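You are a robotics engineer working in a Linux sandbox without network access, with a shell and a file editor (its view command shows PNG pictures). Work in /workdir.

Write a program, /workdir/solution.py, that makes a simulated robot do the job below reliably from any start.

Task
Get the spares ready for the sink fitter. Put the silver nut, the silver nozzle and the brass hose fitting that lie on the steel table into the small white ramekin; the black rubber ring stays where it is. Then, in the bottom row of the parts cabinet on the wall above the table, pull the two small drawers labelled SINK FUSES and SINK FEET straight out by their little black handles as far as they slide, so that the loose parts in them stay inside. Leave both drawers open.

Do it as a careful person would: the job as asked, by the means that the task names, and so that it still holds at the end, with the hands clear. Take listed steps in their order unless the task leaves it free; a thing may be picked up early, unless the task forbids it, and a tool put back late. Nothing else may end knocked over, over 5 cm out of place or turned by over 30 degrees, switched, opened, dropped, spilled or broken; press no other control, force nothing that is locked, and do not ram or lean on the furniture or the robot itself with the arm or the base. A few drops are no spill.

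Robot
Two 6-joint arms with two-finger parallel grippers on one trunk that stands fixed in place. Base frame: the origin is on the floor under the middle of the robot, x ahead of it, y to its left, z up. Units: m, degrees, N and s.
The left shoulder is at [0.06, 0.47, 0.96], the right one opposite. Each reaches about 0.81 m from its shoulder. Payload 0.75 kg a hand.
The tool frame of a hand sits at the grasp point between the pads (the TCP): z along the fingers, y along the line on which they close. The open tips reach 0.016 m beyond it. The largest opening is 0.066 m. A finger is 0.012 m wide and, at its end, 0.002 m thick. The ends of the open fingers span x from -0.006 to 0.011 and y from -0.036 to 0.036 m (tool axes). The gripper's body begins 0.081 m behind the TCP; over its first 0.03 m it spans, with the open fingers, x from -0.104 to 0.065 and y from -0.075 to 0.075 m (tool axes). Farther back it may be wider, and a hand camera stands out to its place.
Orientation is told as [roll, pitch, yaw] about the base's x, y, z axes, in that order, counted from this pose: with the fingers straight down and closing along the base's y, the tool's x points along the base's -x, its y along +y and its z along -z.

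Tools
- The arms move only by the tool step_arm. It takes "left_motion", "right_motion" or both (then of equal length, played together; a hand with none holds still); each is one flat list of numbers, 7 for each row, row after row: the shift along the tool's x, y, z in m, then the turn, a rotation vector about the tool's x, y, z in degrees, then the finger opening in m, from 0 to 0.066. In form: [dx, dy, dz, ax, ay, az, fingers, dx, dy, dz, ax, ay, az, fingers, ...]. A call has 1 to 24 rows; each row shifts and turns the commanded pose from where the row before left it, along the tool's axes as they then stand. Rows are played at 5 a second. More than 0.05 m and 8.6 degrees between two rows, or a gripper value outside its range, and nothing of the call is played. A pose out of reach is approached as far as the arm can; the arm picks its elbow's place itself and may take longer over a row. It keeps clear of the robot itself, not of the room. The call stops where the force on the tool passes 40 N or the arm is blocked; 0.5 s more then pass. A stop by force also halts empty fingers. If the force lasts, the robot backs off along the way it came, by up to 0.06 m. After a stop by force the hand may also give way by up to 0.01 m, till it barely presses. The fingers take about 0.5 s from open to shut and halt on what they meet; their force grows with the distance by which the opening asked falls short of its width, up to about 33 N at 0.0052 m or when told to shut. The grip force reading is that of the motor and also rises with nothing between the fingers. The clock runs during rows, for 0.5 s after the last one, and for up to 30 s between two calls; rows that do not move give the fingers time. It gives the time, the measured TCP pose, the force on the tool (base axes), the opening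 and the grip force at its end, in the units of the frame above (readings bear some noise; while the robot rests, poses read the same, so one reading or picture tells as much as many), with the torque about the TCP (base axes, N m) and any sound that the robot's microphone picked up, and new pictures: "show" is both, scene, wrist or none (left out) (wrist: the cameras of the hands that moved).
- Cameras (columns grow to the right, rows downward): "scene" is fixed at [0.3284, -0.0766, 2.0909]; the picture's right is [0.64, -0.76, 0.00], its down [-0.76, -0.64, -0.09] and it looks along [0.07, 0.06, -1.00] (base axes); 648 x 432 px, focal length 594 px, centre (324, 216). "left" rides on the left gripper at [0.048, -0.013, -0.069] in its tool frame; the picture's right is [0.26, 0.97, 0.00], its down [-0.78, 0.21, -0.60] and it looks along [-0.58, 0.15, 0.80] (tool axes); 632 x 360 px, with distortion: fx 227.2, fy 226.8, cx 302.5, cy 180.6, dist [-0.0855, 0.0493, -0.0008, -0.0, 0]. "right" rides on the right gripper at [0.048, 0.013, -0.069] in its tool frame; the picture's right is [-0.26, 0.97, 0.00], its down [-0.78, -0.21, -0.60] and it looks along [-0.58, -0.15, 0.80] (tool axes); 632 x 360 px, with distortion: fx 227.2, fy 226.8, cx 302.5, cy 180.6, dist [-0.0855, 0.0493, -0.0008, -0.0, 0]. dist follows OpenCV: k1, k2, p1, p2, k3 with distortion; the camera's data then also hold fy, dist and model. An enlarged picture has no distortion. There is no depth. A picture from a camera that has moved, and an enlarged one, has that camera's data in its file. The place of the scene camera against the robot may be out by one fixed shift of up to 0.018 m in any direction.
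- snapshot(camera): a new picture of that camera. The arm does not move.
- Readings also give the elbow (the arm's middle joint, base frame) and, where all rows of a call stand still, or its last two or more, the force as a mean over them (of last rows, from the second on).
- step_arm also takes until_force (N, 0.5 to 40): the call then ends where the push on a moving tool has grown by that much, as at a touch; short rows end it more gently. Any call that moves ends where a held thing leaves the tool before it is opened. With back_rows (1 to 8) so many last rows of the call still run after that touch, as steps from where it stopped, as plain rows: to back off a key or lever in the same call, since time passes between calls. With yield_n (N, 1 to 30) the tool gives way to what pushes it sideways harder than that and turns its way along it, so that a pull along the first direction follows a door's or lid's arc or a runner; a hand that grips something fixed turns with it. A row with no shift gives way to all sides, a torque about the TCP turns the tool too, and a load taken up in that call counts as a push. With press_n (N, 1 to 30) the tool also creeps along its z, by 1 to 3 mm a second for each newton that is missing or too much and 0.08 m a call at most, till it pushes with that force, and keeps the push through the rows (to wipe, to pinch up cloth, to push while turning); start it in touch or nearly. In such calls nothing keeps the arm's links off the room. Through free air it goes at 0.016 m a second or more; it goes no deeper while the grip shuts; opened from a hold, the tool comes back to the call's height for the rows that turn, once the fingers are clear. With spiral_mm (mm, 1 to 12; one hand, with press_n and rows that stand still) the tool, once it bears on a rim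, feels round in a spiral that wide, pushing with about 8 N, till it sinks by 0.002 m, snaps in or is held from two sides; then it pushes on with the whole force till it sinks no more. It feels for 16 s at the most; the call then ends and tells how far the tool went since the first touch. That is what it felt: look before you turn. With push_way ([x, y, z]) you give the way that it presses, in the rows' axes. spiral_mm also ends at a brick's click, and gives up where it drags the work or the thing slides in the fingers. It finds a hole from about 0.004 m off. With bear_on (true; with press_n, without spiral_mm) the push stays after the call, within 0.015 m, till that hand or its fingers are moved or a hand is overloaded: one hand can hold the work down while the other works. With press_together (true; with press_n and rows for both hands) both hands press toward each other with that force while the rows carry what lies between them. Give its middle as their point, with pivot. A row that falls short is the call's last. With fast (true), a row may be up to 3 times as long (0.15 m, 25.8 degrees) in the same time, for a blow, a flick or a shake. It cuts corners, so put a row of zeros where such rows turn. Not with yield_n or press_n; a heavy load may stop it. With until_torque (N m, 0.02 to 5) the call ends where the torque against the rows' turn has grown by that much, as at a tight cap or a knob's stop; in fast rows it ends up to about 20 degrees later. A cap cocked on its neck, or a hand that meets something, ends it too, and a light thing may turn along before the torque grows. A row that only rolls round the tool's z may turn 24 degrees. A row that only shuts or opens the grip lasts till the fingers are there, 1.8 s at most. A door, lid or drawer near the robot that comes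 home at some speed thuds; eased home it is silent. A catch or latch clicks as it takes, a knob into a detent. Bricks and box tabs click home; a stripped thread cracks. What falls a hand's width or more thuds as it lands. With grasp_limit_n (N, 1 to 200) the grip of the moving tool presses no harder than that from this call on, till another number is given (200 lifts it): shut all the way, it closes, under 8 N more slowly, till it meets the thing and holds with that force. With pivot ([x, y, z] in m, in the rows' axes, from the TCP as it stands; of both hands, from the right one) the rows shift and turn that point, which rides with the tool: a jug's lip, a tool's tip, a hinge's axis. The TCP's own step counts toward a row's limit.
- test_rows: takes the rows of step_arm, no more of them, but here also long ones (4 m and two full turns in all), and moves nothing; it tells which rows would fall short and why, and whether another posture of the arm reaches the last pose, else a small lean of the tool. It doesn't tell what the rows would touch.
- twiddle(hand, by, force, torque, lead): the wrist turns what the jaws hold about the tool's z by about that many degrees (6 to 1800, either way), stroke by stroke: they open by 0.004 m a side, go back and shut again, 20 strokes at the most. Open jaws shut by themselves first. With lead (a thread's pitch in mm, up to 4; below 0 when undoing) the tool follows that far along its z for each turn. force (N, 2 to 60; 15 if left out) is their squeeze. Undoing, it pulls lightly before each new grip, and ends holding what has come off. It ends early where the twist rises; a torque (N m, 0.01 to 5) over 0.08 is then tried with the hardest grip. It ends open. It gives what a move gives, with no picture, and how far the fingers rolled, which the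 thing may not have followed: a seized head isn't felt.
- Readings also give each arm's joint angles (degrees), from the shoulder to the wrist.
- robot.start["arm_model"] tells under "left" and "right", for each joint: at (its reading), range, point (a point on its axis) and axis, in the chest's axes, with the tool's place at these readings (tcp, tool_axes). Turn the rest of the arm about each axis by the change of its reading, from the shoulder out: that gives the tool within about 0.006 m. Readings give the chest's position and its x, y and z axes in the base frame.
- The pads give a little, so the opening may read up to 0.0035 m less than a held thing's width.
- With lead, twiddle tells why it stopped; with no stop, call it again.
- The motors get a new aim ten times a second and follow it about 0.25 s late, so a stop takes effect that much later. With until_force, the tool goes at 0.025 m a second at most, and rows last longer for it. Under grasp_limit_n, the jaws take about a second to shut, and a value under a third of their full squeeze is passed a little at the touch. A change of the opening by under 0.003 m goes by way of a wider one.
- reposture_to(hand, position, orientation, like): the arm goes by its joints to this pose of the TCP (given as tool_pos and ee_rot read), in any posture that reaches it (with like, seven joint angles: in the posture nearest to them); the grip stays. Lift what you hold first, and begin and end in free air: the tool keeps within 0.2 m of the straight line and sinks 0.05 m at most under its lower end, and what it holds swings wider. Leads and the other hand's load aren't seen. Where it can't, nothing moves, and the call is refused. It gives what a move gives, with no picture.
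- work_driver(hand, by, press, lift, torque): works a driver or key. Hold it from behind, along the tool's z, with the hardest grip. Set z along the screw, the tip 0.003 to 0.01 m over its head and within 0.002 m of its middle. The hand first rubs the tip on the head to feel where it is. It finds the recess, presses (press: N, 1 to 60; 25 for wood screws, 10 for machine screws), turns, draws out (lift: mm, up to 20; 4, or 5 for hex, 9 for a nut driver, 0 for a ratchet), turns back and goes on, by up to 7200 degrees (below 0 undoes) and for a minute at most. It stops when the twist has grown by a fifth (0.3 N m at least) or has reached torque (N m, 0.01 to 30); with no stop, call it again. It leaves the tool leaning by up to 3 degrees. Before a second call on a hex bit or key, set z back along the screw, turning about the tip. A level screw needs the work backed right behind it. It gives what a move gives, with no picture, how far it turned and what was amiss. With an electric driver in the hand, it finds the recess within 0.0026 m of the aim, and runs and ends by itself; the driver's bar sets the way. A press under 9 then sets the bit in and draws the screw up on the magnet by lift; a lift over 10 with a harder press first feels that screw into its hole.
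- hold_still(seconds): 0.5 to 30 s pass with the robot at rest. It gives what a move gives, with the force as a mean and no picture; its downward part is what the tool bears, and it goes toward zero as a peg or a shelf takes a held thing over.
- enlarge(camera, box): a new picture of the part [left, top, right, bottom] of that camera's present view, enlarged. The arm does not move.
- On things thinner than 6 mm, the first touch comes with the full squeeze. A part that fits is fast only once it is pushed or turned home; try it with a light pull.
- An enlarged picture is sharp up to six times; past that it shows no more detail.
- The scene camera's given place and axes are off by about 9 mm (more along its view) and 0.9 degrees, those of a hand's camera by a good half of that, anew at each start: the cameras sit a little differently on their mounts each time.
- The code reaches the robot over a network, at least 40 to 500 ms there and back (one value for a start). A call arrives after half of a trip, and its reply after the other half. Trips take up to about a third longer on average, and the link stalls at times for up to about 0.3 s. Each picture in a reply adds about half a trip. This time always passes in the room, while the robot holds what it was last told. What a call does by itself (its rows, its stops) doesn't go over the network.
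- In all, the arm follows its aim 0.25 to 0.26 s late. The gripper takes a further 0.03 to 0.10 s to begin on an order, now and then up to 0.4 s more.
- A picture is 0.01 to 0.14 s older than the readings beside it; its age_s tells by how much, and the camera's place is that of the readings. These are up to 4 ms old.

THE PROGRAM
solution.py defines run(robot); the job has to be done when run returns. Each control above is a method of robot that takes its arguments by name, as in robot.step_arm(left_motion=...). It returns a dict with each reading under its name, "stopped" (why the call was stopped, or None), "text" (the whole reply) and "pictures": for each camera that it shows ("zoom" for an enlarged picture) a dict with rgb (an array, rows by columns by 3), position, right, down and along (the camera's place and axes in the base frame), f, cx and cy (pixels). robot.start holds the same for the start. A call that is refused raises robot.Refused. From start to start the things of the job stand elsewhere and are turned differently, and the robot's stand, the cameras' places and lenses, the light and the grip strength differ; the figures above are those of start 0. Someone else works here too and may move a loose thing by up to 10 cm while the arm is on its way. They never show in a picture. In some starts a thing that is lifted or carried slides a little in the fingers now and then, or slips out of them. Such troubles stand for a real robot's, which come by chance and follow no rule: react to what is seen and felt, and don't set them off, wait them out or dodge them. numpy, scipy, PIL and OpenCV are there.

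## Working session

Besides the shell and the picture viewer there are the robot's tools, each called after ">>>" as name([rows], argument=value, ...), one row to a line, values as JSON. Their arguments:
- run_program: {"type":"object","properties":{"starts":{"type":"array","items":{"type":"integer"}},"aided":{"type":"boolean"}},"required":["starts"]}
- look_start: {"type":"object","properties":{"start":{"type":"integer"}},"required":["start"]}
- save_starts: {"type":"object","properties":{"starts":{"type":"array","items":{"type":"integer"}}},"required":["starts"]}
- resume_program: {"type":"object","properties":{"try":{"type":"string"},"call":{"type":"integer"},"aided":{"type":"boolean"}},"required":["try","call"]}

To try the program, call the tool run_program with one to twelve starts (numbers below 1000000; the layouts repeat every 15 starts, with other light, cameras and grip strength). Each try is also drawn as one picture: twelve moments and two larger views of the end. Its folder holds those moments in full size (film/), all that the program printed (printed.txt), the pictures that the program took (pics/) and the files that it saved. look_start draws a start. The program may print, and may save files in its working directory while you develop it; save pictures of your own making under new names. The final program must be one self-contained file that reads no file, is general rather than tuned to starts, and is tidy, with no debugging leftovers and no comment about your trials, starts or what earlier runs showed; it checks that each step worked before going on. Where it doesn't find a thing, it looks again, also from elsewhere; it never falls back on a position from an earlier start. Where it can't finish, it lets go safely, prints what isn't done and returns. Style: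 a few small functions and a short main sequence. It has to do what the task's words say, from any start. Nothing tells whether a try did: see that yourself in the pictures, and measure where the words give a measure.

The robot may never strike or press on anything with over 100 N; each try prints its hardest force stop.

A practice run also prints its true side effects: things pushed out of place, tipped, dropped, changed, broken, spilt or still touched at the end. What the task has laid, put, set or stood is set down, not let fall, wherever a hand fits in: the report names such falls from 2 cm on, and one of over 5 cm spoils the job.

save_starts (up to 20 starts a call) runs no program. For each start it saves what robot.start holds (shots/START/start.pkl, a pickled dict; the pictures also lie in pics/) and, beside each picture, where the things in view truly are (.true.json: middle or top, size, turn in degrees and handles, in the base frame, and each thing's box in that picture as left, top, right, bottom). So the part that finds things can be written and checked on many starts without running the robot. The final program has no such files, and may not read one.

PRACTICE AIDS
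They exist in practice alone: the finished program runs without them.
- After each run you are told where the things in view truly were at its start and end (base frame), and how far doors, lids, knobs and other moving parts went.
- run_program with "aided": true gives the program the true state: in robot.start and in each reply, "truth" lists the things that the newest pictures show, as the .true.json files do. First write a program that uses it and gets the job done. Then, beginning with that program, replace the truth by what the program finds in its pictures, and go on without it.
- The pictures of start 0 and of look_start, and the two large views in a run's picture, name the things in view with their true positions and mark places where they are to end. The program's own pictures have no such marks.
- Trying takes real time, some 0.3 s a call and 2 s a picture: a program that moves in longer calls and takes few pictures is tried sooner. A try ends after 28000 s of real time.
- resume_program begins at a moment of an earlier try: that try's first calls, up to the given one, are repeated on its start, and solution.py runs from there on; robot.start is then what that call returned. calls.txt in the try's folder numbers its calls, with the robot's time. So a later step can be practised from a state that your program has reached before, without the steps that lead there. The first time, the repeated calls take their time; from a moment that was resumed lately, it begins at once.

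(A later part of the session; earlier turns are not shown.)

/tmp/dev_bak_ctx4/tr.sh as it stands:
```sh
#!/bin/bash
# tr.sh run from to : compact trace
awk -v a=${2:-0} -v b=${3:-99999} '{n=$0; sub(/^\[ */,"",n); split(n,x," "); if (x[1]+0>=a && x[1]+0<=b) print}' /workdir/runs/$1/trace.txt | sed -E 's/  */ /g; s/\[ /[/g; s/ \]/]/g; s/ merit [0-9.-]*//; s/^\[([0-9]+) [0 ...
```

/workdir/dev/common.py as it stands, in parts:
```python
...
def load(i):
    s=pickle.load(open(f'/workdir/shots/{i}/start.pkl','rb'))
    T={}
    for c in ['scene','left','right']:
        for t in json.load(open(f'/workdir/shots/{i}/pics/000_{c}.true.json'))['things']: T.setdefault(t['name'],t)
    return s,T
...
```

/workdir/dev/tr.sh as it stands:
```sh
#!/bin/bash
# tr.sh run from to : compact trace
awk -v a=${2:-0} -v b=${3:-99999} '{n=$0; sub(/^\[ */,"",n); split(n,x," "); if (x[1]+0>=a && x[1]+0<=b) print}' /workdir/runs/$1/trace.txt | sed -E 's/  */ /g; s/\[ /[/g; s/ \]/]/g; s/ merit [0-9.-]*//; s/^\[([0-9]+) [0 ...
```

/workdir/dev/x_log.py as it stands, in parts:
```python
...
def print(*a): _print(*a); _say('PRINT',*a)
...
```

>>> run_program(starts=[256,258,259,265,267,269,261,263], aided=true)

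```text
start 256: the program ran to its end; ended at 288 s after 191 calls; force stops 0; side effects: none; picture: runs/018_start256/film.png
truly, at the start (base frame, m): wash arm nut middle [0.386, -0.024, 0.888], turned 113.0 degrees; ramekin middle [0.524, 0.064, 0.901], turned 97.0 degrees; rinse nozzle middle [0.46, -0.185, 0.892], turned -100.0 degrees; hose tail middle [0.544, -0.122, 0.899], turned 106.0 degrees; sink fuses drawer middle [0.618, -0.148, 1.223], slid to -0.0 (shut 0.0, open 0.13); sink feet drawer middle [0.544, -0.222, 1.223], slid to -0.0 (shut 0.0, open 0.13); measuring jug middle [0.408, 0.691, 0.945], turned 45.0 degrees; sponge middle [0.53, 0.629, 0.896]; can crusher ram middle [0.349, -0.448, 1.201], slid to 0.0 (shut 0.0, open 0.112)
truly, at the end (base frame, m): wash arm nut middle [0.537, 0.061, 0.894], turned 131.0 degrees; ramekin middle [0.522, 0.067, 0.901], turned 100.0 degrees; rinse nozzle middle [0.519, 0.088, 0.898], turned -62.0 degrees; hose tail middle [0.505, 0.068, 0.897], turned 14.0 degrees; sink fuses drawer middle [0.618, -0.148, 1.223], slid to -0.0 (shut 0.0, open 0.13); sink feet drawer middle [0.544, -0.222, 1.223], slid to -0.0 (shut 0.0, open 0.13); can crusher ram middle [0.349, -0.448, 1.201], slid to 0.0 (shut 0.0, open 0.112)
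truly, parts that move: sink fuses drawer slides from 0 (shut) to 130 (open) mm: -0 at the start, -0 to -0 on the way, -0 at the end; sink feet drawer slides from 0 (shut) to 130 (open) mm: -0 at the start, -0 to -0 on the way, -0 at the end; can crusher ram slides from 0 (shut) to 112 (open) mm: 0 at the start, 0 to 0 on the way, 0 at the end; glass feet drawer slides from 0 (shut) to 130 (open) mm: 0 at the start, 0 to 0 on the way, 0 at the end; sink tails drawer slides from 0 (shut) to 130 (open) mm: 0 at the start, 0 to 0 on the way, 0 at the end; glass fuses drawer slides from 0 (shut) to 130 (open) mm: -0 at the start, -0 to -0 on the way, -0 at the end; sink seals drawer slides from 0 (shut) to 130 (open) mm: 0 at the start, 0 to 0 on the way, 0 at the end; glass tails drawer slides from 0 (shut) to 130 (open) mm: 0 at the start, 0 to 0 on the way, 0 at the end
the nut slipped out of the fingers
the nozzle slipped out of the fingers
the hose fitting slipped out of the fingers
Not done: SINK FUSES is not fully open; SINK FEET is not fully open.

start 258: the program ran to its end; ended at 663 s after 280 calls; force stops 0; side effects: nut on the floor; picture: runs/018_start258/film.png
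truly, at the start (base frame, m): wash arm nut middle [0.467, 0.086, 0.888], turned 168.0 degrees; ramekin middle [0.573, 0.156, 0.901], turned 89.0 degrees; rinse nozzle middle [0.5, 0.039, 0.892], turned 34.0 degrees; hose tail middle [0.442, -0.062, 0.899], turned 152.0 degrees; sink fuses drawer middle [0.618, -0.148, 1.223], slid to -0.0 (shut 0.0, open 0.13); sink feet drawer middle [0.544, -0.222, 1.223], slid to -0.0 (shut 0.0, open 0.13); measuring jug middle [0.408, 0.691, 0.945], turned 45.0 degrees; sponge middle [0.53, 0.629, 0.896]; can crusher ram middle [0.349, -0.448, 1.201], slid to 0.0 (shut 0.0, open 0.112)
truly, at the end (base frame, m): wash arm nut middle [0.063, -0.574, 0.008], turned 26.0 degrees; ramekin middle [0.572, 0.156, 0.901], turned 89.0 degrees; rinse nozzle middle [0.589, 0.146, 0.895], turned 20.0 degrees; hose tail middle [0.555, 0.162, 0.897], turned 0.0 degrees; sink fuses drawer middle [0.618, -0.148, 1.223], slid to -0.0 (shut 0.0, open 0.13); sink feet drawer middle [0.544, -0.222, 1.223], slid to -0.0 (shut 0.0, open 0.13); can crusher ram middle [0.349, -0.448, 1.201], slid to 0.0 (shut 0.0, open 0.112)
truly, parts that move: sink fuses drawer slides from 0 (shut) to 130 (open) mm: -0 at the start, -0 to -0 on the way, -0 at the end; sink feet drawer slides from 0 (shut) to 130 (open) mm: -0 at the start, -0 to -0 on the way, -0 at the end; can crusher ram slides from 0 (shut) to 112 (open) mm: 0 at the start, 0 to 0 on the way, 0 at the end; sink tails drawer slides from 0 (shut) to 130 (open) mm: 0 at the start, 0 to 0 on the way, 0 at the end; glass fuses drawer slides from 0 (shut) to 130 (open) mm: -0 at the start, -0 to -0 on the way, -0 at the end; sink seals drawer slides from 0 (shut) to 130 (open) mm: 0 at the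 start, 0 to 0 on the way, 0 at the end; glass tails drawer slides from 0 (shut) to 130 (open) mm: 0 at the start, 0 to 0 on the way, 0 at the end; sink nuts drawer slides from 0 (shut) to 130 (open) mm: -0 at the start, -0 to -0 on the way, -0 at the end
the nut slipped out of the fingers
lost sight of the nut
lost sight of the nut
lost sight of the nut
lost sight of the nut
the nozzle slipped out of the fingers
the hose fitting slipped out of the fingers
Not done: the nut is not in the ramekin; SINK FUSES is not fully open; SINK FEET is not fully open.

start 259: the program ran to its end; ended at 480 s after 200 calls; force stops 0; side effects: none; picture: runs/018_start259/film.png
truly, at the start (base frame, m): wash arm nut middle [0.433, -0.065, 0.888], turned -118.0 degrees; ramekin middle [0.562, 0.056, 0.901], turned 39.0 degrees; rinse nozzle middle [0.527, -0.047, 0.892], turned -101.0 degrees; hose tail middle [0.658, -0.051, 0.899], turned -172.0 degrees; sink fuses drawer middle [0.653, -0.183, 1.223], slid to -0.0 (shut 0.0, open 0.13); sink feet drawer middle [0.579, -0.257, 1.223], slid to -0.0 (shut 0.0, open 0.13); can crusher ram middle [0.384, -0.483, 1.201], slid to 0.0 (shut 0.0, open 0.112); glass feet drawer middle [0.579, -0.257, 1.308], slid to 0.0 (shut 0.0, open 0.13); measuring jug middle [0.443, 0.655, 0.945], turned 45.0 degrees; glass fuses drawer middle [0.653, -0.183, 1.308], slid to -0.0 (shut 0.0, open 0.13); pot feet drawer middle [0.579, -0.257, 1.393], slid to -0.0 (shut 0.0, open 0.13); sponge middle [0.566, 0.594, 0.896]; sink tails drawer middle [0.728, -0.109, 1.223], slid to 0.0 (shut 0.0, open 0.13); pot fuses drawer middle [0.653, -0.183, 1.393], slid to -0.0 (shut 0.0, open 0.13); glass tails drawer middle [0.728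, -0.109, 1.308], slid to 0.0 (shut 0.0, open 0.13)
truly, at the end (base frame, m): wash arm nut middle [0.575, 0.047, 0.894], turned -123.0 degrees; ramekin middle [0.562, 0.056, 0.901], turned 39.0 degrees; rinse nozzle middle [0.569, 0.071, 0.895], turned -106.0 degrees; hose tail middle [0.542, 0.042, 0.908], turned -180.0 degrees; sink fuses drawer middle [0.653, -0.183, 1.223], slid to -0.0 (shut 0.0, open 0.13); sink feet drawer middle [0.579, -0.257, 1.223], slid to -0.0 (shut 0.0, open 0.13); can crusher ram middle [0.384, -0.483, 1.201], slid to 0.0 (shut 0.0, open 0.112)
truly, parts that move: sink fuses drawer slides from 0 (shut) to 130 (open) mm: -0 at the start, -0 to -0 on the way, -0 at the end; sink feet drawer slides from 0 (shut) to 130 (open) mm: -0 at the start, -0 to -0 on the way, -0 at the end; can crusher ram slides from 0 (shut) to 112 (open) mm: 0 at the start, 0 to 0 on the way, 0 at the end; glass feet drawer slides from 0 (shut) to 130 (open) mm: 0 at the start, 0 to 0 on the way, 0 at the end; glass fuses drawer slides from 0 (shut) to 130 (open) mm: -0 at the start, -0 to -0 on the way, -0 at the end; pot feet drawer slides from 0 (shut) to 130 (open) mm: -0 at the start, -0 to -0 on the way, -0 at the end; sink tails drawer slides from 0 (shut) to 130 (open) mm: 0 at the start, 0 to 0 on the way, 0 at the end; pot fuses drawer slides from 0 (shut) to 130 (open) mm: -0 at the start, -0 to -0 on the way, -0 at the end
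the fingers missed the nut
the nut slipped out of the fingers
the nozzle slipped out of the fingers
the hose fitting slipped out of the fingers
the hose fitting is nowhere to be seen
Not done: SINK FUSES is not fully open; SINK FEET is not fully open.

start 265: the program ran to its end; ended at 263 s after 154 calls; force stops 0; side effects: none; picture: runs/018_start265/film.png
truly, at the start (base frame, m): wash arm nut middle [0.437, 0.016, 0.888], turned 58.0 degrees; ramekin middle [0.554, 0.112, 0.901], turned -137.0 degrees; rinse nozzle middle [0.54, -0.003, 0.892], turned -13.0 degrees; hose tail middle [0.472, -0.059, 0.899], turned -166.0 degrees; sink fuses drawer middle [0.618, -0.148, 1.223], slid to -0.0 (shut 0.0, open 0.13); sink feet drawer middle [0.544, -0.222, 1.223], slid to -0.0 (shut 0.0, open 0.13); measuring jug middle [0.408, 0.691, 0.945], turned 45.0 degrees; sponge middle [0.53, 0.629, 0.896]
truly, at the end (base frame, m): wash arm nut middle [0.571, 0.106, 0.894], turned 78.0 degrees; ramekin middle [0.556, 0.111, 0.901], turned -137.0 degrees; rinse nozzle middle [0.543, 0.126, 0.898], turned -4.0 degrees; hose tail middle [0.542, 0.101, 0.905], turned -149.0 degrees; sink fuses drawer middle [0.618, -0.148, 1.223], slid to -0.0 (shut 0.0, open 0.13); sink feet drawer middle [0.544, -0.222, 1.223], slid to -0.0 (shut 0.0, open 0.13)
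truly, parts that move: sink fuses drawer slides from 0 (shut) to 130 (open) mm: -0 at the start, -0 to -0 on the way, -0 at the end; sink feet drawer slides from 0 (shut) to 130 (open) mm: -0 at the start, -0 to -0 on the way, -0 at the end; sink tails drawer slides from 0 (shut) to 130 (open) mm: 0 at the start, 0 to 0 on the way, 0 at the end; glass feet drawer slides from 0 (shut) to 130 (open) mm: 0 at the start, 0 to 0 on the way, 0 at the end; glass fuses drawer slides from 0 (shut) to 130 (open) mm: -0 at the start, -0 to -0 on the way, -0 at the end; sink seals drawer slides from 0 (shut) to 130 (open) mm: 0 at the start, 0 to 0 on the way, 0 at the end; glass tails drawer slides from 0 (shut) to 130 (open) mm: 0 at the start, 0 to 0 on the way, 0 at the end; glass seals drawer slides from 0 (shut) to 130 (open) mm: 0 at the start, 0 to 0 on the way, 0 at the end
Not done: SINK FUSES is not fully open; SINK FEET is not fully open.

start 267: the program ran to its end; ended at 228 s after 150 calls; force stops 0; side effects: none; picture: runs/018_start267/film.png
truly, at the start (base frame, m): wash arm nut middle [0.461, -0.218, 0.888], turned 13.0 degrees; ramekin middle [0.485, 0.047, 0.901], turned -18.0 degrees; rinse nozzle middle [0.45, -0.1, 0.892], turned -170.0 degrees; hose tail middle [0.629, -0.122, 0.899], turned -136.0 degrees; sink fuses drawer middle [0.618, -0.148, 1.223], slid to -0.0 (shut 0.0, open 0.13); sink feet drawer middle [0.544, -0.222, 1.223], slid to -0.0 (shut 0.0, open 0.13); measuring jug middle [0.408, 0.691, 0.945], turned 45.0 degrees; sponge middle [0.53, 0.629, 0.896]; can crusher ram middle [0.349, -0.448, 1.201], slid to 0.0 (shut 0.0, open 0.112)
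truly, at the end (base frame, m): wash arm nut middle [0.491, 0.06, 0.894], turned 35.0 degrees; ramekin middle [0.48, 0.051, 0.901], turned -18.0 degrees; rinse nozzle middle [0.465, 0.064, 0.898], turned -147.0 degrees; hose tail middle [0.475, 0.032, 0.905], turned -125.0 degrees; sink fuses drawer middle [0.618, -0.148, 1.223], slid to -0.0 (shut 0.0, open 0.13); sink feet drawer middle [0.544, -0.222, 1.223], slid to -0.0 (shut 0.0, open 0.13); can crusher ram middle [0.349, -0.448, 1.201], slid to 0.0 (shut 0.0, open 0.112)
truly, parts that move: sink fuses drawer slides from 0 (shut) to 130 (open) mm: -0 at the start, -0 to -0 on the way, -0 at the end; sink feet drawer slides from 0 (shut) to 130 (open) mm: -0 at the start, -0 to -0 on the way, -0 at the end; can crusher ram slides from 0 (shut) to 112 (open) mm: 0 at the start, 0 to 0 on the way, 0 at the end; glass feet drawer slides from 0 (shut) to 130 (open) mm: 0 at the start, 0 to 0 on the way, 0 at the end; glass fuses drawer slides from 0 (shut) to 130 (open) mm: -0 at the start, -0 to -0 on the way, -0 at the end; sink tails drawer slides from 0 (shut) to 130 (open) mm: 0 at the start, 0 to 0 on the way, 0 at the end; pot feet drawer slides from 0 (shut) to 130 (open) mm: -0 at the start, -0 to -0 on the way, -0 at the end; sink seals drawer slides from 0 (shut) to 130 (open) mm: 0 at the start, 0 to 0 on the way, 0 at the end
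Not done: SINK FUSES is not fully open; SINK FEET is not fully open.

start 269: the program ran to its end; ended at 321 s after 173 calls; force stops 0; side effects: none; picture: runs/018_start269/film.png
truly, at the start (base frame, m): wash arm nut middle [0.421, -0.151, 0.888], turned -136.0 degrees; ramekin middle [0.564, 0.015, 0.901], turned 48.0 degrees; rinse nozzle middle [0.494, -0.127, 0.892], turned 121.0 degrees; hose tail middle [0.348, -0.095, 0.899], turned 177.0 degrees; sink fuses drawer middle [0.618, -0.148, 1.223], slid to -0.0 (shut 0.0, open 0.13); sink feet drawer middle [0.544, -0.222, 1.223], slid to -0.0 (shut 0.0, open 0.13); measuring jug middle [0.408, 0.691, 0.945], turned 45.0 degrees; sponge middle [0.53, 0.629, 0.896]; can crusher ram middle [0.349, -0.448, 1.201], slid to 0.0 (shut 0.0, open 0.112)
truly, at the end (base frame, m): wash arm nut middle [0.579, 0.007, 0.894], turned -121.0 degrees; ramekin middle [0.566, 0.018, 0.901], turned 46.0 degrees; rinse nozzle middle [0.563, 0.034, 0.898], turned 108.0 degrees; hose tail middle [0.548, 0.013, 0.905], turned 168.0 degrees; sink fuses drawer middle [0.618, -0.148, 1.223], slid to -0.0 (shut 0.0, open 0.13); sink feet drawer middle [0.544, -0.222, 1.223], slid to -0.0 (shut 0.0, open 0.13); can crusher ram middle [0.349, -0.448, 1.201], slid to 0.0 (shut 0.0, open 0.112)
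truly, parts that move: sink fuses drawer slides from 0 (shut) to 130 (open) mm: -0 at the start, -0 to -0 on the way, -0 at the end; sink feet drawer slides from 0 (shut) to 130 (open) mm: -0 at the start, -0 to -0 on the way, -0 at the end; can crusher ram slides from 0 (shut) to 112 (open) mm: 0 at the start, 0 to 0 on the way, 0 at the end; sink tails drawer slides from 0 (shut) to 130 (open) mm: 0 at the start, 0 to 0 on the way, 0 at the end; glass feet drawer slides from 0 (shut) to 130 (open) mm: 0 at the start, 0 to 0 on the way, 0 at the end; glass fuses drawer slides from 0 (shut) to 130 (open) mm: -0 at the start, -0 to -0 on the way, -0 at the end; sink seals drawer slides from 0 (shut) to 130 (open) mm: 0 at the start, 0 to 0 on the way, 0 at the end; glass tails drawer slides from 0 (shut) to 130 (open) mm: 0 at the start, 0 to 0 on the way, 0 at the end
lost sight of the nut
Not done: SINK FUSES is not fully open; SINK FEET is not fully open.

start 261: the program ran to its end; ended at 840 s after 436 calls; force stops 0; side effects: tail on the floor; picture: runs/018_start261/film.png
truly, at the start (base frame, m): wash arm nut middle [0.426, -0.12, 0.888], turned -110.0 degrees; ramekin middle [0.636, 0.015, 0.901], turned -51.0 degrees; rinse nozzle middle [0.519, 0.001, 0.892], turned -94.0 degrees; hose tail middle [0.495, -0.048, 0.899], turned 81.0 degrees; sink fuses drawer middle [0.689, -0.219, 1.223], slid to -0.0 (shut 0.0, open 0.13); sink feet drawer middle [0.615, -0.293, 1.223], slid to -0.0 (shut 0.0, open 0.13); can crusher ram middle [0.419, -0.518, 1.201], slid to 0.0 (shut 0.0, open 0.112); measuring jug middle [0.479, 0.62, 0.945], turned 45.0 degrees; can crusher lever middle [0.412, -0.511, 1.469], turned to 0.0 degrees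 (shut 0.0, open 100.0); glass feet drawer middle [0.615, -0.293, 1.308], slid to 0.0 (shut 0.0, open 0.13); sponge middle [0.601, 0.559, 0.896]; pot feet drawer middle [0.615, -0.293, 1.393], slid to -0.0 (shut 0.0, open 0.13)
truly, at the end (base frame, m): wash arm nut middle [0.546, 0.008, 0.888], turned 31.0 degrees; ramekin middle [0.636, 0.015, 0.901], turned -51.0 degrees; rinse nozzle middle [0.649, 0.003, 0.898], turned -82.0 degrees; hose tail middle [-1.516, 0.534, 0.011], turned -126.0 degrees; sink fuses drawer middle [0.689, -0.219, 1.223], slid to -0.0 (shut 0.0, open 0.13); sink feet drawer middle [0.615, -0.293, 1.223], slid to -0.0 (shut 0.0, open 0.13); can crusher ram middle [0.419, -0.518, 1.201], slid to 0.0 (shut 0.0, open 0.112)
truly, parts that move: sink fuses drawer slides from 0 (shut) to 130 (open) mm: -0 at the start, -0 to -0 on the way, -0 at the end; sink feet drawer slides from 0 (shut) to 130 (open) mm: -0 at the start, -0 to -0 on the way, -0 at the end; can crusher ram slides from 0 (shut) to 112 (open) mm: 0 at the start, 0 to 0 on the way, 0 at the end; can crusher lever turns from 0 (shut) to 100 (open) degrees: 0 at the start, 0 to 0 on the way, 0 at the end; glass feet drawer slides from 0 (shut) to 130 (open) mm: 0 at the start, 0 to 0 on the way, 0 at the end; pot feet drawer slides from 0 (shut) to 130 (open) mm: -0 at the start, -0 to -0 on the way, -0 at the end; sink tails drawer slides from 0 (shut) to 130 (open) mm: 0 at the start, 0 to 0 on the way, 0 at the end; sink seals drawer slides from 0 (shut) to 130 (open) mm: 0 at the start, 0 to 0 on the way, 0 at the end
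the nut slipped out of the fingers
the fingers missed the nut
the fingers missed the nut
the fingers missed the nut
the fingers missed the nut
the nozzle slipped out of the fingers
the hose fitting slipped out of the fingers
the hose fitting is nowhere to be seen
the hose fitting is nowhere to be seen
the hose fitting is nowhere to be seen
the hose fitting is nowhere to be seen
Not done: the nut is not in the ramekin; the hose fitting is not in the ramekin; SINK FUSES is not fully open; SINK FEET is not fully open.

start 263: the program ran to its end; ended at 425 s after 223 calls; force stops 0; side effects: none; picture: runs/018_start263/film.png
truly, at the start (base frame, m): wash arm nut middle [0.545, -0.151, 0.888], turned 67.0 degrees; ramekin middle [0.578, -0.052, 0.901], turned 175.0 degrees; rinse nozzle middle [0.49, 0.049, 0.892], turned 18.0 degrees; hose tail middle [0.444, -0.061, 0.899], turned -34.0 degrees; sink fuses drawer middle [0.618, -0.148, 1.223], slid to -0.0 (shut 0.0, open 0.13); sink feet drawer middle [0.544, -0.222, 1.223], slid to -0.0 (shut 0.0, open 0.13); measuring jug middle [0.408, 0.691, 0.945], turned 45.0 degrees; sponge middle [0.53, 0.629, 0.896]; can crusher ram middle [0.349, -0.448, 1.201], slid to 0.0 (shut 0.0, open 0.112)
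truly, at the end (base frame, m): wash arm nut middle [0.589, -0.045, 0.894], turned 81.0 degrees; ramekin middle [0.574, -0.052, 0.901], turned 174.0 degrees; rinse nozzle middle [0.561, -0.034, 0.898], turned 120.0 degrees; hose tail middle [0.564, -0.062, 0.902], turned -40.0 degrees; sink fuses drawer middle [0.618, -0.148, 1.223], slid to -0.0 (shut 0.0, open 0.13); sink feet drawer middle [0.544, -0.222, 1.223], slid to -0.0 (shut 0.0, open 0.13); can crusher ram middle [0.349, -0.448, 1.201], slid to 0.0 (shut 0.0, open 0.112)
truly, parts that move: sink fuses drawer slides from 0 (shut) to 130 (open) mm: -0 at the start, -0 to -0 on the way, -0 at the end; sink feet drawer slides from 0 (shut) to 130 (open) mm: -0 at the start, -0 to -0 on the way, -0 at the end; can crusher ram slides from 0 (shut) to 112 (open) mm: 0 at the start, 0 to 0 on the way, 0 at the end; sink tails drawer slides from 0 (shut) to 130 (open) mm: 0 at the start, 0 to 0 on the way, 0 at the end; glass feet drawer slides from 0 (shut) to 130 (open) mm: 0 at the start, 0 to 0 on the way, 0 at the end; glass fuses drawer slides from 0 (shut) to 130 (open) mm: -0 at the start, -0 to -0 on the way, -0 at the end; sink seals drawer slides from 0 (shut) to 130 (open) mm: 0 at the start, 0 to 0 on the way, 0 at the end; glass tails drawer slides from 0 (shut) to 130 (open) mm: 0 at the start, 0 to 0 on the way, 0 at the end
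the nut slipped out of the fingers
the nut slipped out of the fingers
the nozzle slipped out of the fingers
lost sight of the nozzle
the hose fitting slipped out of the fingers
Not done: SINK FUSES is not fully open; SINK FEET is not fully open.
```

```bash
cd /workdir/dev; ./tr.sh 018_start258 20 125 | grep -v "levelling" | cut -c1-190 | sed -E 's/ lead .*//' | head -90
```

```text
20 track#4 nut r8 score 0.75 shift [-0.4 -0.2 -0.4] tilt 0.8
21 settle True calls 1 miss [0.3 0.1 -0.5] deg 1.7
22 track#5 nut r4 score 0.72 shift [-0.3 0.3 -0] tilt 0.4
23 fingers 0.0000 moved [1.4 -0.6 0.4]
24 picked offsets [-0.3 0.2 -0.1 2.5 2.1 2.4] shift [1.7 -4.3 2.2]
24 == put_in_ramekin left []
24 ## FAULT ['carry', 'nut', 0.6]
25 STOP stopped in row 7 (left hand): the held thing left the tool; the commanded pose is now the measured one | 
25 PRINT the nut slipped out of the fingers
26 travel left at [157.6 222.7 1056.5] pitch 77 q [-70 -16 107 0 74 -0] miss [-4.5 4.6 12.1]
35 survey#6 cpu 29s rame 0.72 e[-7 0]; ring 0.56; hose 0.49 e[-4 0]; nozz 0.57 e[-4 -0] | MISSING ['nut']
35 == scout ['nut']
36 travel right at [461.2 -207.6 979.1] pitch 65 q [33 21 86 1 48 -1] miss [1.4 -6.2 -3]
37 calibrate#7 right 0.98 mount [-0.9 0.3 12.1]
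38 find#8 nut r60 score 0.28 shift [-33.5 -42.7 12.8] tilt 89.1
39 travel right at [390.4 -157.5 979.1] pitch 65 q [43 16 92 0 47 -0] miss [2.5 0.6 -1.7]
40 find#9 nut r60 score 0.24 shift [65.2 45.3 0.6] tilt 125.9
41 travel right at [321.4 -109.7 979.1] pitch 65 q [54 14 94 0 46 -0] miss [0.7 2 -0.5]
42 find#10 nut r60 score 0.25 shift [10.6 63.3 21.1] tilt 165.9
43 travel right at [255.1 -62.9 979.1] pitch 65 q [64 16 93 0 47 -0] miss [0.5 -1.1 -1.9]
44 find#11 nut r60 score 0.41 shift [-56.3 38.5 20.6] tilt 130.8
45 travel right at [554.3 -114.3 976.6] pitch 60 q [41 47 47 -18 62 39] miss [0.8 0.1 -0.9]
46 find#12 nut r60 score 0.24 shift [59.2 -16.8 -11.2] tilt 127.9
46 detour via [1 2 -0 3 -2 1] least gap 13
47 travel right at [459.1 -89.4 979.1] pitch 65 q [43 34 66 1 55 -3] miss [1.8 0 -1.1]
48 find#13 nut r60 score 0.26 shift [66 42.4 3.5] tilt 100.6
49 travel right at [391.4 -39.3 979.1] pitch 65 q [52 33 69 1 54 -3] miss [1.2 0.3 -1.5]
50 find#14 nut r60 score 0.33 NONE shift [-8.5 20.4 -20.7] tilt 5.3
51 travel right at [325.6 10.1 979.1] pitch 65 q [61 34 67 1 55 -3] miss [1.4 0.2 0.8]
52 find#15 nut r60 score 0.33 shift [-64.1 36.4 16.8] tilt 141.3
53 travel right at [590.8 -70.2 973.4] pitch 55 q [38 55 34 -6 56 10] miss [-1.8 -1.6 -1.5]
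54 find#16 nut r60 score 0.25 shift [60.7 26.4 16.6] tilt 79.7
55 travel right at [522.4 -26.9 976.6] pitch 60 q [43 52 38 2 60 -4] miss [3.8 2.5 -1.9]
56 find#17 nut r60 score 0.28 shift [63.5 45.7 10.7] tilt 100.9
57 travel right at [151.4 -218.8 1055.9] pitch 75 q [70 -16 107 0 74 -0] miss [-1.8 0.3 9.5]
58 travel left at [540.5 75.3 970.6] pitch 65 q [-40 50 42 0 62 -9] miss [4.9 9.9 -11.9]
59 find#18 nut r60 score 0.42 shift [-39.7 21.5 -7.7] tilt 4.6
60 travel left at [399.1 35.8 979.1] pitch 65 q [-51 33 68 -4 52 1] miss [2 -1.9 -2.4]
61 find#19 nut r60 score 0.29 shift [56.5 -37.9 -28.9] tilt 131.5
62 travel left at [157.6 222.7 1056.5] pitch 77 q [-70 -16 107 0 74 -0] miss [-0.9 0.8 6.2]
62 detour via [3 6 11 -16 -15 22] least gap 16
63 travel right at [633.3 -49.7 959.6] pitch 40 q [32 60 34 24 40 -32] miss [3.9 -8.1 -10.9]
64 find#20 nut r60 score 0.27 shift [42.5 30 25.8] tilt 82.0
64 detour via [-11 12 7 -12 -36 10] least gap 12
65 travel right at [151.4 -218.8 1055.9] pitch 75 q [70 -16 107 0 74 -0] miss [-2.1 2.3 8]
66 travel left at [644.1 93 956.6] pitch 50 q [-34 59 32 4 47 -12] miss [2.4 6.9 -13.2]
67 find#21 nut r60 score 0.21 shift [58.8 -34.5 28.7] tilt 150.0
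68 travel left at [600 144.9 970.6] pitch 65 q [-31 52 37 0 64 -9] miss [1.5 1 -6.7]
69 find#22 nut r60 score 0.26 shift [-35.3 31.3 3] tilt 103.9
70 travel left at [475.2 93.2 979.1] pitch 65 q [-41 35 65 -4 53 1] miss [1.9 -0.1 4]
71 find#23 nut r60 score 0.34 shift [33.8 60 12.7] tilt 133.3
71 detour via [6 3 -9 -5 -8 8] least gap 19
72 travel left at [744.2 107.6 922.3] pitch 25 q [-29 74 24 22 17 -29] miss [-0.2 0.1 -4]
73 find#24 nut r60 score 0.24 shift [-63.7 12.6 21.6] tilt 93.2
73 detour via [4 -7 10 -15 -8 12] least gap 17
74 travel left at [698.2 161.2 950.7] pitch 45 q [-27 60 34 6 39 -14] miss [2 3.7 -8.4]
75 find#25 nut r60 score 0.23 shift [67.9 59.3 17.8] tilt 122.0
76 travel left at [652.9 215.4 966.6] pitch 60 q [-24 52 39 1 56 -10] miss [1.3 0.9 4.1]
77 find#26 nut r60 score 0.41 shift [16.8 63.5 -9.1] tilt 129.6
78 travel left at [552.9 152.5 979.1] pitch 65 q [-32 41 56 -4 57 1] miss [0.8 0.3 2.5]
79 find#27 nut r60 score 0.43 shift [16.4 -0.8 29.1] tilt 173.1
79 == pick_up left ['nut']
80 fingers 0.0460 moved [-2.4 -0.4 -1.5]
81 travel left at [569.9 151.1 988.3] pitch 65 q [-31 44 48 -4 61 1] miss [0.2 1 2.2]
82 find#28 nut r20 score 0.39 shift [9.5 1.1 25.4] tilt 173.9
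83 find#29 nut r60 score 0.43 shift [23.7 4.1 18.7] tilt 132.5
83 faced offsets [-0.2 0.2 -0.1 2.6 2.4 1.2] shift [-5.9 -8.4 -21]
83 detour via [9 -4 5 -19 -1 14] least gap 28
84 travel left at [619.8 229 952.8] pitch 60 q [-16 49 44 -23 62 42] miss [0.4 0.9 -1.8]
84 settle True calls 0 miss [0.4 0.9 -1.8] deg 1.0
85 track#30 nut r16 score 0.13 shift [16.4 16.3 -0.2] tilt 174.6
85 PRINT lost sight of the nut
85 detour via [25 -2 7 -17 11 23] least gap 27
86 travel left at [150.5 219.9 1033] pitch 77 q [-70 -16 107 0 74 0] miss [1.5 1.5 6.4]
95 survey#31 cpu 23s rame 0.72 e[-6 0]; ring 0.54; hose 0.49 e[-6 1]; nozz 0.57 e[-4 -0] | MISSING ['nut']
95 == pick_up left ['nut']
96 fingers 0.0460 moved [-1.6 1.5 -0.8]
97 travel left at [610.7 273 979.8] pitch 65 q [-19 41 50 -0 61 -6] miss [3.5 8.4 -13.6]
98 find#32 nut r20 score 0.42 shift [18.6 20.9 5.9] tilt 175.8
99 find#33 nut r60 score 0.38 shift [41.4 7.1 -21.4] tilt 168.8
99 faced offsets [0.3 -0.2 0.2 2.2 3.3 3.2] shift [-19.2 -33.8 -26.5]
100 travel left at [616.4 233.8 949.8] pitch 55 q [-12 47 49 -29 57 48] miss [-0.1 -1 -4]
100 settle True calls 0 miss [-0.1 -1 -4] deg 0.8
101 track#34 nut r16 score 0.59 shift [-4.1 14.6 3.8] tilt 176.9
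102 settle True calls 1 miss [1.5 -0 -0.4] deg 0.4
103 track#35 nut r8 score 0.53 shift [1.3 -0.6 -8.3] tilt 177.9
106 settle True calls 3 miss [-0.4 -0.1 -1.3] deg 0.7
107 track#36 nut r4 score 0.19 shift [-3.9 -3.6 -1.4] tilt 178.1
107 PRINT lost sight of the nut
108 back_off left [0.8 0.9 50.4]
```

```bash
cd /workdir/dev; ./tr.sh 018_start261 20 80 | grep -v "levelling" | cut -c1-190 | sed -E 's/ lead .* w / w /' | head -70; cat show.py
```

```text
20 settle True calls 1 miss [0.4 0.2 -1] deg 0.5 w 0.0462 bend 52
21 track#5 nut r4 score 0.53 shift [-0.4 0.5 -0.1] tilt 0.3
22 fingers 0.0000 moved [2 0.7 -0.7] w 0.0142 bend 52
23 picked offsets [0.9 0.3 -0.2 -1.6 -0 -0.1] shift [15.5 -9.9 -0.8]
23 == put_in_ramekin left []
23 detour via [-1 4 -3 7 -12 9] least gap 38
23 ## FAULT ['carry', 'nut', 1.0]
25 dropped from [554 -16.7 996.5]
26 PRINT the nut slipped out of the fingers
27 travel left at [166.4 207.2 1054.9] pitch 75 q [-70 -16 107 -0 74 0] miss [-1.3 2.7 2.9] w 0.0002 bend 108
35 survey#6 cpu 6s rame 0.60 e[12 -12]; ring 0.71; nut 0.41 e[19 -10]; hose 0.49 e[10 -11]; nozz 0.52 e[14 -10]
35 == pick_up left ['nut']
36 fingers 0.0460 moved [-1.7 3 -1.5] w 0.046 bend 109
37 travel left at [561 69.2 979.1] pitch 65 q [-41 51 37 5 67 -7] miss [2.8 0.1 -10.2] w 0.046 bend 36
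38 find#7 nut r20 score 0.50 shift [-1.4 -0.6 4.8] tilt 0.8
39 find#8 nut r60 score 0.47 shift [-1.4 -0.7 4.3] tilt 0.7
39 faced offsets [0.6 0.5 -0.2 -1.3 -0.2 -0.3] shift [17.8 -7.3 -4.3]
40 travel left at [525.5 7.3 953.9] pitch 50 q [-53 51 47 32 54 -52] miss [-0.5 2.1 -8.8] w 0.046 bend 48
41 settle True calls 1 miss [-0.2 0.7 1.4] deg 0.9 w 0.046 bend 46
42 track#9 nut r16 score 0.34 shift [0.4 0.9 2.6] tilt 0.4
43 settle True calls 1 miss [-0.7 0 -0.5] deg 1.0 w 0.046 bend 41
44 track#10 nut r8 score 0.33 shift [-1.1 0.5 -0.1] tilt 0.1
45 settle True calls 1 miss [0.3 0.3 0.2] deg 1.1 w 0.046 bend 36
46 track#11 nut r4 score 0.30 shift [0.2 -0 -0.6] tilt 0.7
47 fingers 0.0000 moved [1.7 -0.4 0.1] w 0.0001 bend 36
48 fingers 0.0460 moved [0.7 0 0.3] w 0.0463 bend 36
48 PRINT the fingers missed the nut
49 travel left at [169.8 208.9 1052.4] pitch 75 q [-70 -16 107 -0 74 0] miss [-2.2 3 4.4] w 0.0463 bend 108
57 survey#12 cpu 6s rame 0.60 e[12 -12]; ring 0.71; nut 0.41 e[18 -10]; hose 0.49 e[11 -11]; nozz 0.51 e[14 -10]
57 == pick_up left ['nut']
58 fingers 0.0460 moved [-1.4 1.6 -0.9] w 0.0463 bend 108
59 travel left at [560.3 69.1 979.1] pitch 65 q [-41 51 37 5 68 -9] miss [3.2 3.6 -9] w 0.0463 bend 36
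60 find#13 nut r20 score 0.50 shift [0.6 -1.3 -0.2] tilt 0.8
60 faced offsets [0.4 0.9 -0.4 -1.8 -0.7 0.5] shift [20 -2.9 -1.5]
61 travel left at [524.8 7.2 953.9] pitch 50 q [-54 51 47 33 54 -53] miss [0.6 0.7 -8.2] w 0.0463 bend 47
62 settle True calls 1 miss [0.4 0.6 -1.1] deg 0.5 w 0.0463 bend 46
63 track#14 nut r16 score 0.35 shift [0.4 0.7 1.4] tilt 0.2
64 settle True calls 1 miss [-0.4 0.6 2.8] deg 0.4 w 0.0463 bend 41
65 track#15 nut r8 score 0.35 shift [0.1 0.4 -0.4] tilt 0.5
66 settle True calls 1 miss [-0.6 0 -0.3] deg 0.5 w 0.0463 bend 37
67 track#16 nut r4 score 0.29 shift [0.5 0.4 -0.6] tilt 0.8
68 fingers 0.0000 moved [0.9 0.5 -0.7] w 0.0002 bend 37
69 fingers 0.0460 moved [-0.4 -0.5 -0.1] w 0.0462 bend 36
69 PRINT the fingers missed the nut
70 back_off left [0.1 0.9 46]
71 travel left at [168.3 208 1053.7] pitch 75 q [-70 -16 107 -0 74 0] miss [0.5 2.6 9] w 0.0462 bend 107
79 survey#17 cpu 5s rame 0.60 e[12 -12]; ring 0.71; nut 0.41 e[19 -10]; hose 0.49 e[10 -11]; nozz 0.52 e[13 -10]
79 == pick_up left ['nut']
80 fingers 0.0460 moved [-1.4 1.6 -1.5] w 0.0462 bend 107
import sys,pickle,cv2,numpy as np,re,glob
# show.py run regex cols scale [raw]
run=sys.argv[1]; pat=sys.argv[2]; cols=int(sys.argv[3]); sc=float(sys.argv[4]); ims=[]
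for d in sorted(glob.glob(f'/workdir/runs/{run}')):
  for k,e in enumerate(pickle.load(open(d+'/log.pkl','rb'))):
    if re.search(pat,f"{k}:{e['tag']}"):
        im=cv2.imdecode(e['jpg'],1); s=sc*632/im.shape[1] if e['tag']=='survey' else sc
        im=cv2.resize(im,None,fx=s,fy=s,interpolation=cv2.INTER_AREA)
        if len(sys.argv)<6:
          for P in e['pts']:
            for u in (P.astype(float)+.5)*s-.5:
                if np.all(abs(u)<5000): cv2.circle(im,(int(u[0]*16),int(u[1]*16)),7,(0,0,255),-1,cv2.LINE_AA,4)
        cv2.putText(im,f"{d.split('start')[-1]} {k}:{e['tag']}",(3,12),0,0.45,(0,255,255),1); ims.append(im)
H=max(i.shape[0] for i in ims);W=max(i.shape[1] for i in ims)
o=np.zeros(((len(ims)+cols-1)//cols*H,cols*W,3),np.uint8)
for k,im in enumerate(ims): o[k//cols*H:k//cols*H+im.shape[0],k%cols*W:k%cols*W+im.shape[1]]=im
cv2.imwrite('/tmp/m.png',o); print(len(ims),o.shape)
```

```bash
cd /workdir/dev; python3 - <<'EOF'
import pickle,glob,numpy as np
for d in sorted(glob.glob('../runs/018_*')):
    L=pickle.load(open(d+'/log.pkl','rb'))
    print(d[-3:])
    for k,e in enumerate(L):
        if e['tag']=='survey':
            T=e['truth']; print('  ',k,' | '.join(f"{n[-6:]} {np.round(T[n]['centre'],3).tolist()} t{T[n].get('tilt')}" for n in ('wash arm nut','rinse nozzle','hose tail') if n in T))
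EOF
python3 show.py '018_start261' '^(6|7|9|10|11):' 3 0.8; cp /tmp/m.png /tmp/m1.png;  python3 show.py '018_start258' '^(6|11|18|26|27|28|32|34|35):' 3 0.7
```

```text
256
   0 rm nut [0.386, -0.024, 0.888] t0 | nozzle [0.46, -0.185, 0.892] t0 | e tail [0.544, -0.122, 0.899] t0
   7 rm nut [0.387, -0.012, 0.888] t0 | nozzle [0.46, -0.185, 0.892] t0 | e tail [0.544, -0.122, 0.899] t0
   17 rm nut [0.537, 0.058, 0.894] t0 | nozzle [0.46, -0.185, 0.892] t0 | e tail [0.544, -0.122, 0.899] t0
   23 rm nut [0.537, 0.058, 0.894] t0 | nozzle [0.449, -0.167, 0.892] t0 | e tail [0.544, -0.122, 0.899] t0
   33 rm nut [0.537, 0.06, 0.894] t0 | nozzle [0.522, 0.087, 0.898] t0 | e tail [0.544, -0.122, 0.899] t0
   38 rm nut [0.537, 0.06, 0.894] t0 | nozzle [0.522, 0.087, 0.898] t0 | e tail [0.501, -0.071, 0.891] t104
   49 rm nut [0.537, 0.061, 0.894] t0 | nozzle [0.519, 0.088, 0.898] t0 | e tail [0.505, 0.068, 0.897] t104
258
   0 rm nut [0.467, 0.086, 0.888] t0 | nozzle [0.5, 0.039, 0.892] t0 | e tail [0.442, -0.062, 0.899] t0
   6 rm nut [0.063, -0.574, 0.008] t180 | nozzle [0.5, 0.039, 0.892] t0 | e tail [0.442, -0.062, 0.899] t0
   31 rm nut [0.063, -0.574, 0.008] t180 | nozzle [0.5, 0.039, 0.892] t0 | e tail [0.442, -0.062, 0.899] t0
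   37 rm nut [0.063, -0.574, 0.008] t180 | nozzle [0.5, 0.039, 0.892] t0 | e tail [0.442, -0.062, 0.899] t0
   40 rm nut [0.063, -0.574, 0.008] t180 | nozzle [0.5, 0.039, 0.892] t0 | e tail [0.442, -0.062, 0.899] t0
   43 rm nut [0.063, -0.574, 0.008] t180 | nozzle [0.5, 0.039, 0.892] t0 | e tail [0.442, -0.062, 0.899] t0
   50 rm nut [0.063, -0.574, 0.008] t180 | nozzle [0.493, 0.032, 0.89] t104 | e tail [0.442, -0.062, 0.899] t0
   61 rm nut [0.063, -0.574, 0.008] t180 | nozzle [0.583, 0.152, 0.896] t104 | e tail [0.442, -0.062, 0.899] t0
   66 rm nut [0.063, -0.574, 0.008] t180 | nozzle [0.583, 0.152, 0.896] t104 | e tail [0.442, 0.024, 0.891] t104
   77 rm nut [0.063, -0.574, 0.008] t180 | nozzle [0.589, 0.146, 0.895] t103 | e tail [0.555, 0.162, 0.897] t104
259
   0 rm nut [0.433, -0.065, 0.888] t0 | nozzle [0.527, -0.047, 0.892] t0 | e tail [0.658, -0.051, 0.899] t0
   7 rm nut [0.421, -0.048, 0.888] t0 | nozzle [0.527, -0.047, 0.892] t0 | e tail [0.658, -0.051, 0.899] t0
   17 rm nut [0.572, 0.05, 0.894] t0 | nozzle [0.527, -0.047, 0.892] t0 | e tail [0.658, -0.051, 0.899] t0
   27 rm nut [0.575, 0.047, 0.894] t0 | nozzle [0.559, 0.062, 0.9] t72 | e tail [0.658, -0.051, 0.899] t0
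   38 rm nut [0.575, 0.047, 0.894] t0 | nozzle [0.569, 0.071, 0.895] t104 | e tail [0.542, 0.042, 0.908] t20
   63 rm nut [0.575, 0.047, 0.894] t0 | nozzle [0.569, 0.071, 0.895] t104 | e tail [0.542, 0.042, 0.908] t20
261
   0 rm nut [0.426, -0.12, 0.888] t0 | nozzle [0.519, 0.001, 0.892] t0 | e tail [0.495, -0.048, 0.899] t0
   6 rm nut [0.546, 0.008, 0.888] t180 | nozzle [0.518, 0.002, 0.892] t0 | e tail [0.495, -0.048, 0.899] t0
   12 rm nut [0.546, 0.008, 0.888] t180 | nozzle [0.518, 0.002, 0.892] t0 | e tail [0.495, -0.048, 0.899] t0
   17 rm nut [0.546, 0.008, 0.888] t180 | nozzle [0.518, 0.002, 0.892] t0 | e tail [0.495, -0.048, 0.899] t0
   23 rm nut [0.546, 0.008, 0.888] t180 | nozzle [0.518, 0.002, 0.892] t0 | e tail [0.495, -0.048, 0.899] t0
   29 rm nut [0.546, 0.008, 0.888] t180 | nozzle [0.518, 0.002, 0.892] t0 | e tail [0.495, -0.048, 0.899] t0
   35 rm nut [0.546, 0.008, 0.888] t180 | nozzle [0.499, -0.009, 0.892] t0 | e tail [0.495, -0.048, 0.899] t0
   47 rm nut [0.546, 0.008, 0.888] t180 | nozzle [0.649, 0.003, 0.898] t0 | e tail [0.495, -0.048, 0.899] t0
   52 rm nut [0.546, 0.008, 0.888] t180 | nozzle [0.649, 0.003, 0.898] t0 | e tail [-1.516, 0.534, 0.011] t104
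   75 rm nut [0.546, 0.008, 0.888] t180 | nozzle [0.649, 0.003, 0.898] t0 | e tail [-1.516, 0.534, 0.011] t104
   97 rm nut [0.546, 0.008, 0.888] t180 | nozzle [0.649, 0.003, 0.898] t0 | e tail [-1.516, 0.534, 0.011] t104
   119 rm nut [0.546, 0.008, 0.888] t180 | nozzle [0.649, 0.003, 0.898] t0 | e tail [-1.516, 0.534, 0.011] t104
   141 rm nut [0.546, 0.008, 0.888] t180 | nozzle [0.649, 0.003, 0.898] t0 | e tail [-1.516, 0.534, 0.011] t104
263
   0 rm nut [0.545, -0.151, 0.888] t0 | nozzle [0.49, 0.049, 0.892] t0 | e tail [0.444, -0.061, 0.899] t0
   6 rm nut [0.545, -0.159, 0.888] t0 | nozzle [0.49, 0.049, 0.892] t0 | e tail [0.444, -0.061, 0.899] t0
   16 rm nut [0.592, -0.046, 0.894] t0 | nozzle [0.49, 0.049, 0.892] t0 | e tail [0.444, -0.061, 0.899] t0
   22 rm nut [0.592, -0.046, 0.894] t0 | nozzle [0.468, -0.075, 0.892] t0 | e tail [0.444, -0.061, 0.899] t0
   25 rm nut [0.592, -0.046, 0.894] t0 | nozzle [0.468, -0.075, 0.892] t0 | e tail [0.444, -0.061, 0.899] t0
   36 rm nut [0.588, -0.046, 0.894] t0 | nozzle [0.562, -0.035, 0.898] t0 | e tail [0.443, -0.065, 0.899] t0
   42 rm nut [0.588, -0.046, 0.894] t0 | nozzle [0.562, -0.035, 0.898] t0 | e tail [0.46, -0.086, 0.891] t104
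   60 rm nut [0.589, -0.045, 0.894] t0 | nozzle [0.561, -0.034, 0.898] t1 | e tail [0.564, -0.062, 0.902] t123
265
   0 rm nut [0.437, 0.016, 0.888] t0 | nozzle [0.54, -0.003, 0.892] t0 | e tail [0.472, -0.059, 0.899] t0
   4 rm nut [0.437, 0.016, 0.888] t0 | nozzle [0.54, -0.003, 0.892] t0 | e tail [0.472, -0.059, 0.899] t0
   14 rm nut [0.571, 0.106, 0.894] t0 | nozzle [0.54, -0.003, 0.892] t0 | e tail [0.472, -0.059, 0.899] t0
   17 rm nut [0.571, 0.106, 0.894] t0 | nozzle [0.54, -0.003, 0.892] t0 | e tail [0.472, -0.059, 0.899] t0
   27 rm nut [0.571, 0.106, 0.894] t0 | nozzle [0.543, 0.125, 0.898] t0 | e tail [0.472, -0.059, 0.899] t0
   37 rm nut [0.571, 0.106, 0.894] t0 | nozzle [0.543, 0.126, 0.898] t0 | e tail [0.542, 0.101, 0.905] t0
267
   0 rm nut [0.461, -0.218, 0.888] t0 | nozzle [0.45, -0.1, 0.892] t0 | e tail [0.629, -0.122, 0.899] t0
   8 rm nut [0.139, -0.214, 1.045] t18 | nozzle [0.45, -0.1, 0.892] t0 | e tail [0.629, -0.122, 0.899] t0
   14 rm nut [0.496, 0.056, 0.894] t0 | nozzle [0.45, -0.1, 0.892] t0 | e tail [0.629, -0.122, 0.899] t0
   23 rm nut [0.496, 0.056, 0.894] t0 | nozzle [0.138, 0.22, 1.048] t21 | e tail [0.629, -0.122, 0.899] t0
   29 rm nut [0.491, 0.061, 0.894] t0 | nozzle [0.465, 0.065, 0.898] t0 | e tail [0.629, -0.122, 0.899] t0
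   39 rm nut [0.491, 0.06, 0.894] t0 | nozzle [0.465, 0.064, 0.898] t0 | e tail [0.475, 0.032, 0.905] t0
269
   0 rm nut [0.421, -0.151, 0.888] t0 | nozzle [0.494, -0.127, 0.892] t0 | e tail [0.348, -0.095, 0.899] t0
   4 rm nut [0.421, -0.151, 0.888] t0 | nozzle [0.494, -0.127, 0.892] t0 | e tail [0.348, -0.095, 0.899] t0
   15 rm nut [0.577, 0.002, 0.894] t0 | nozzle [0.494, -0.127, 0.892] t0 | e tail [0.348, -0.095, 0.899] t0
   27 rm nut [0.577, 0.002, 0.894] t0 | nozzle [0.62, 0.077, 0.892] t0 | e tail [0.348, -0.095, 0.899] t0
   37 rm nut [0.579, 0.006, 0.894] t0 | nozzle [0.565, 0.035, 0.898] t0 | e tail [0.348, -0.095, 0.899] t0
   47 rm nut [0.579, 0.007, 0.894] t0 | nozzle [0.563, 0.034, 0.898] t0 | e tail [0.548, 0.013, 0.905] t0
5 (674, 1518, 3)
9 (855, 1326, 3)
```

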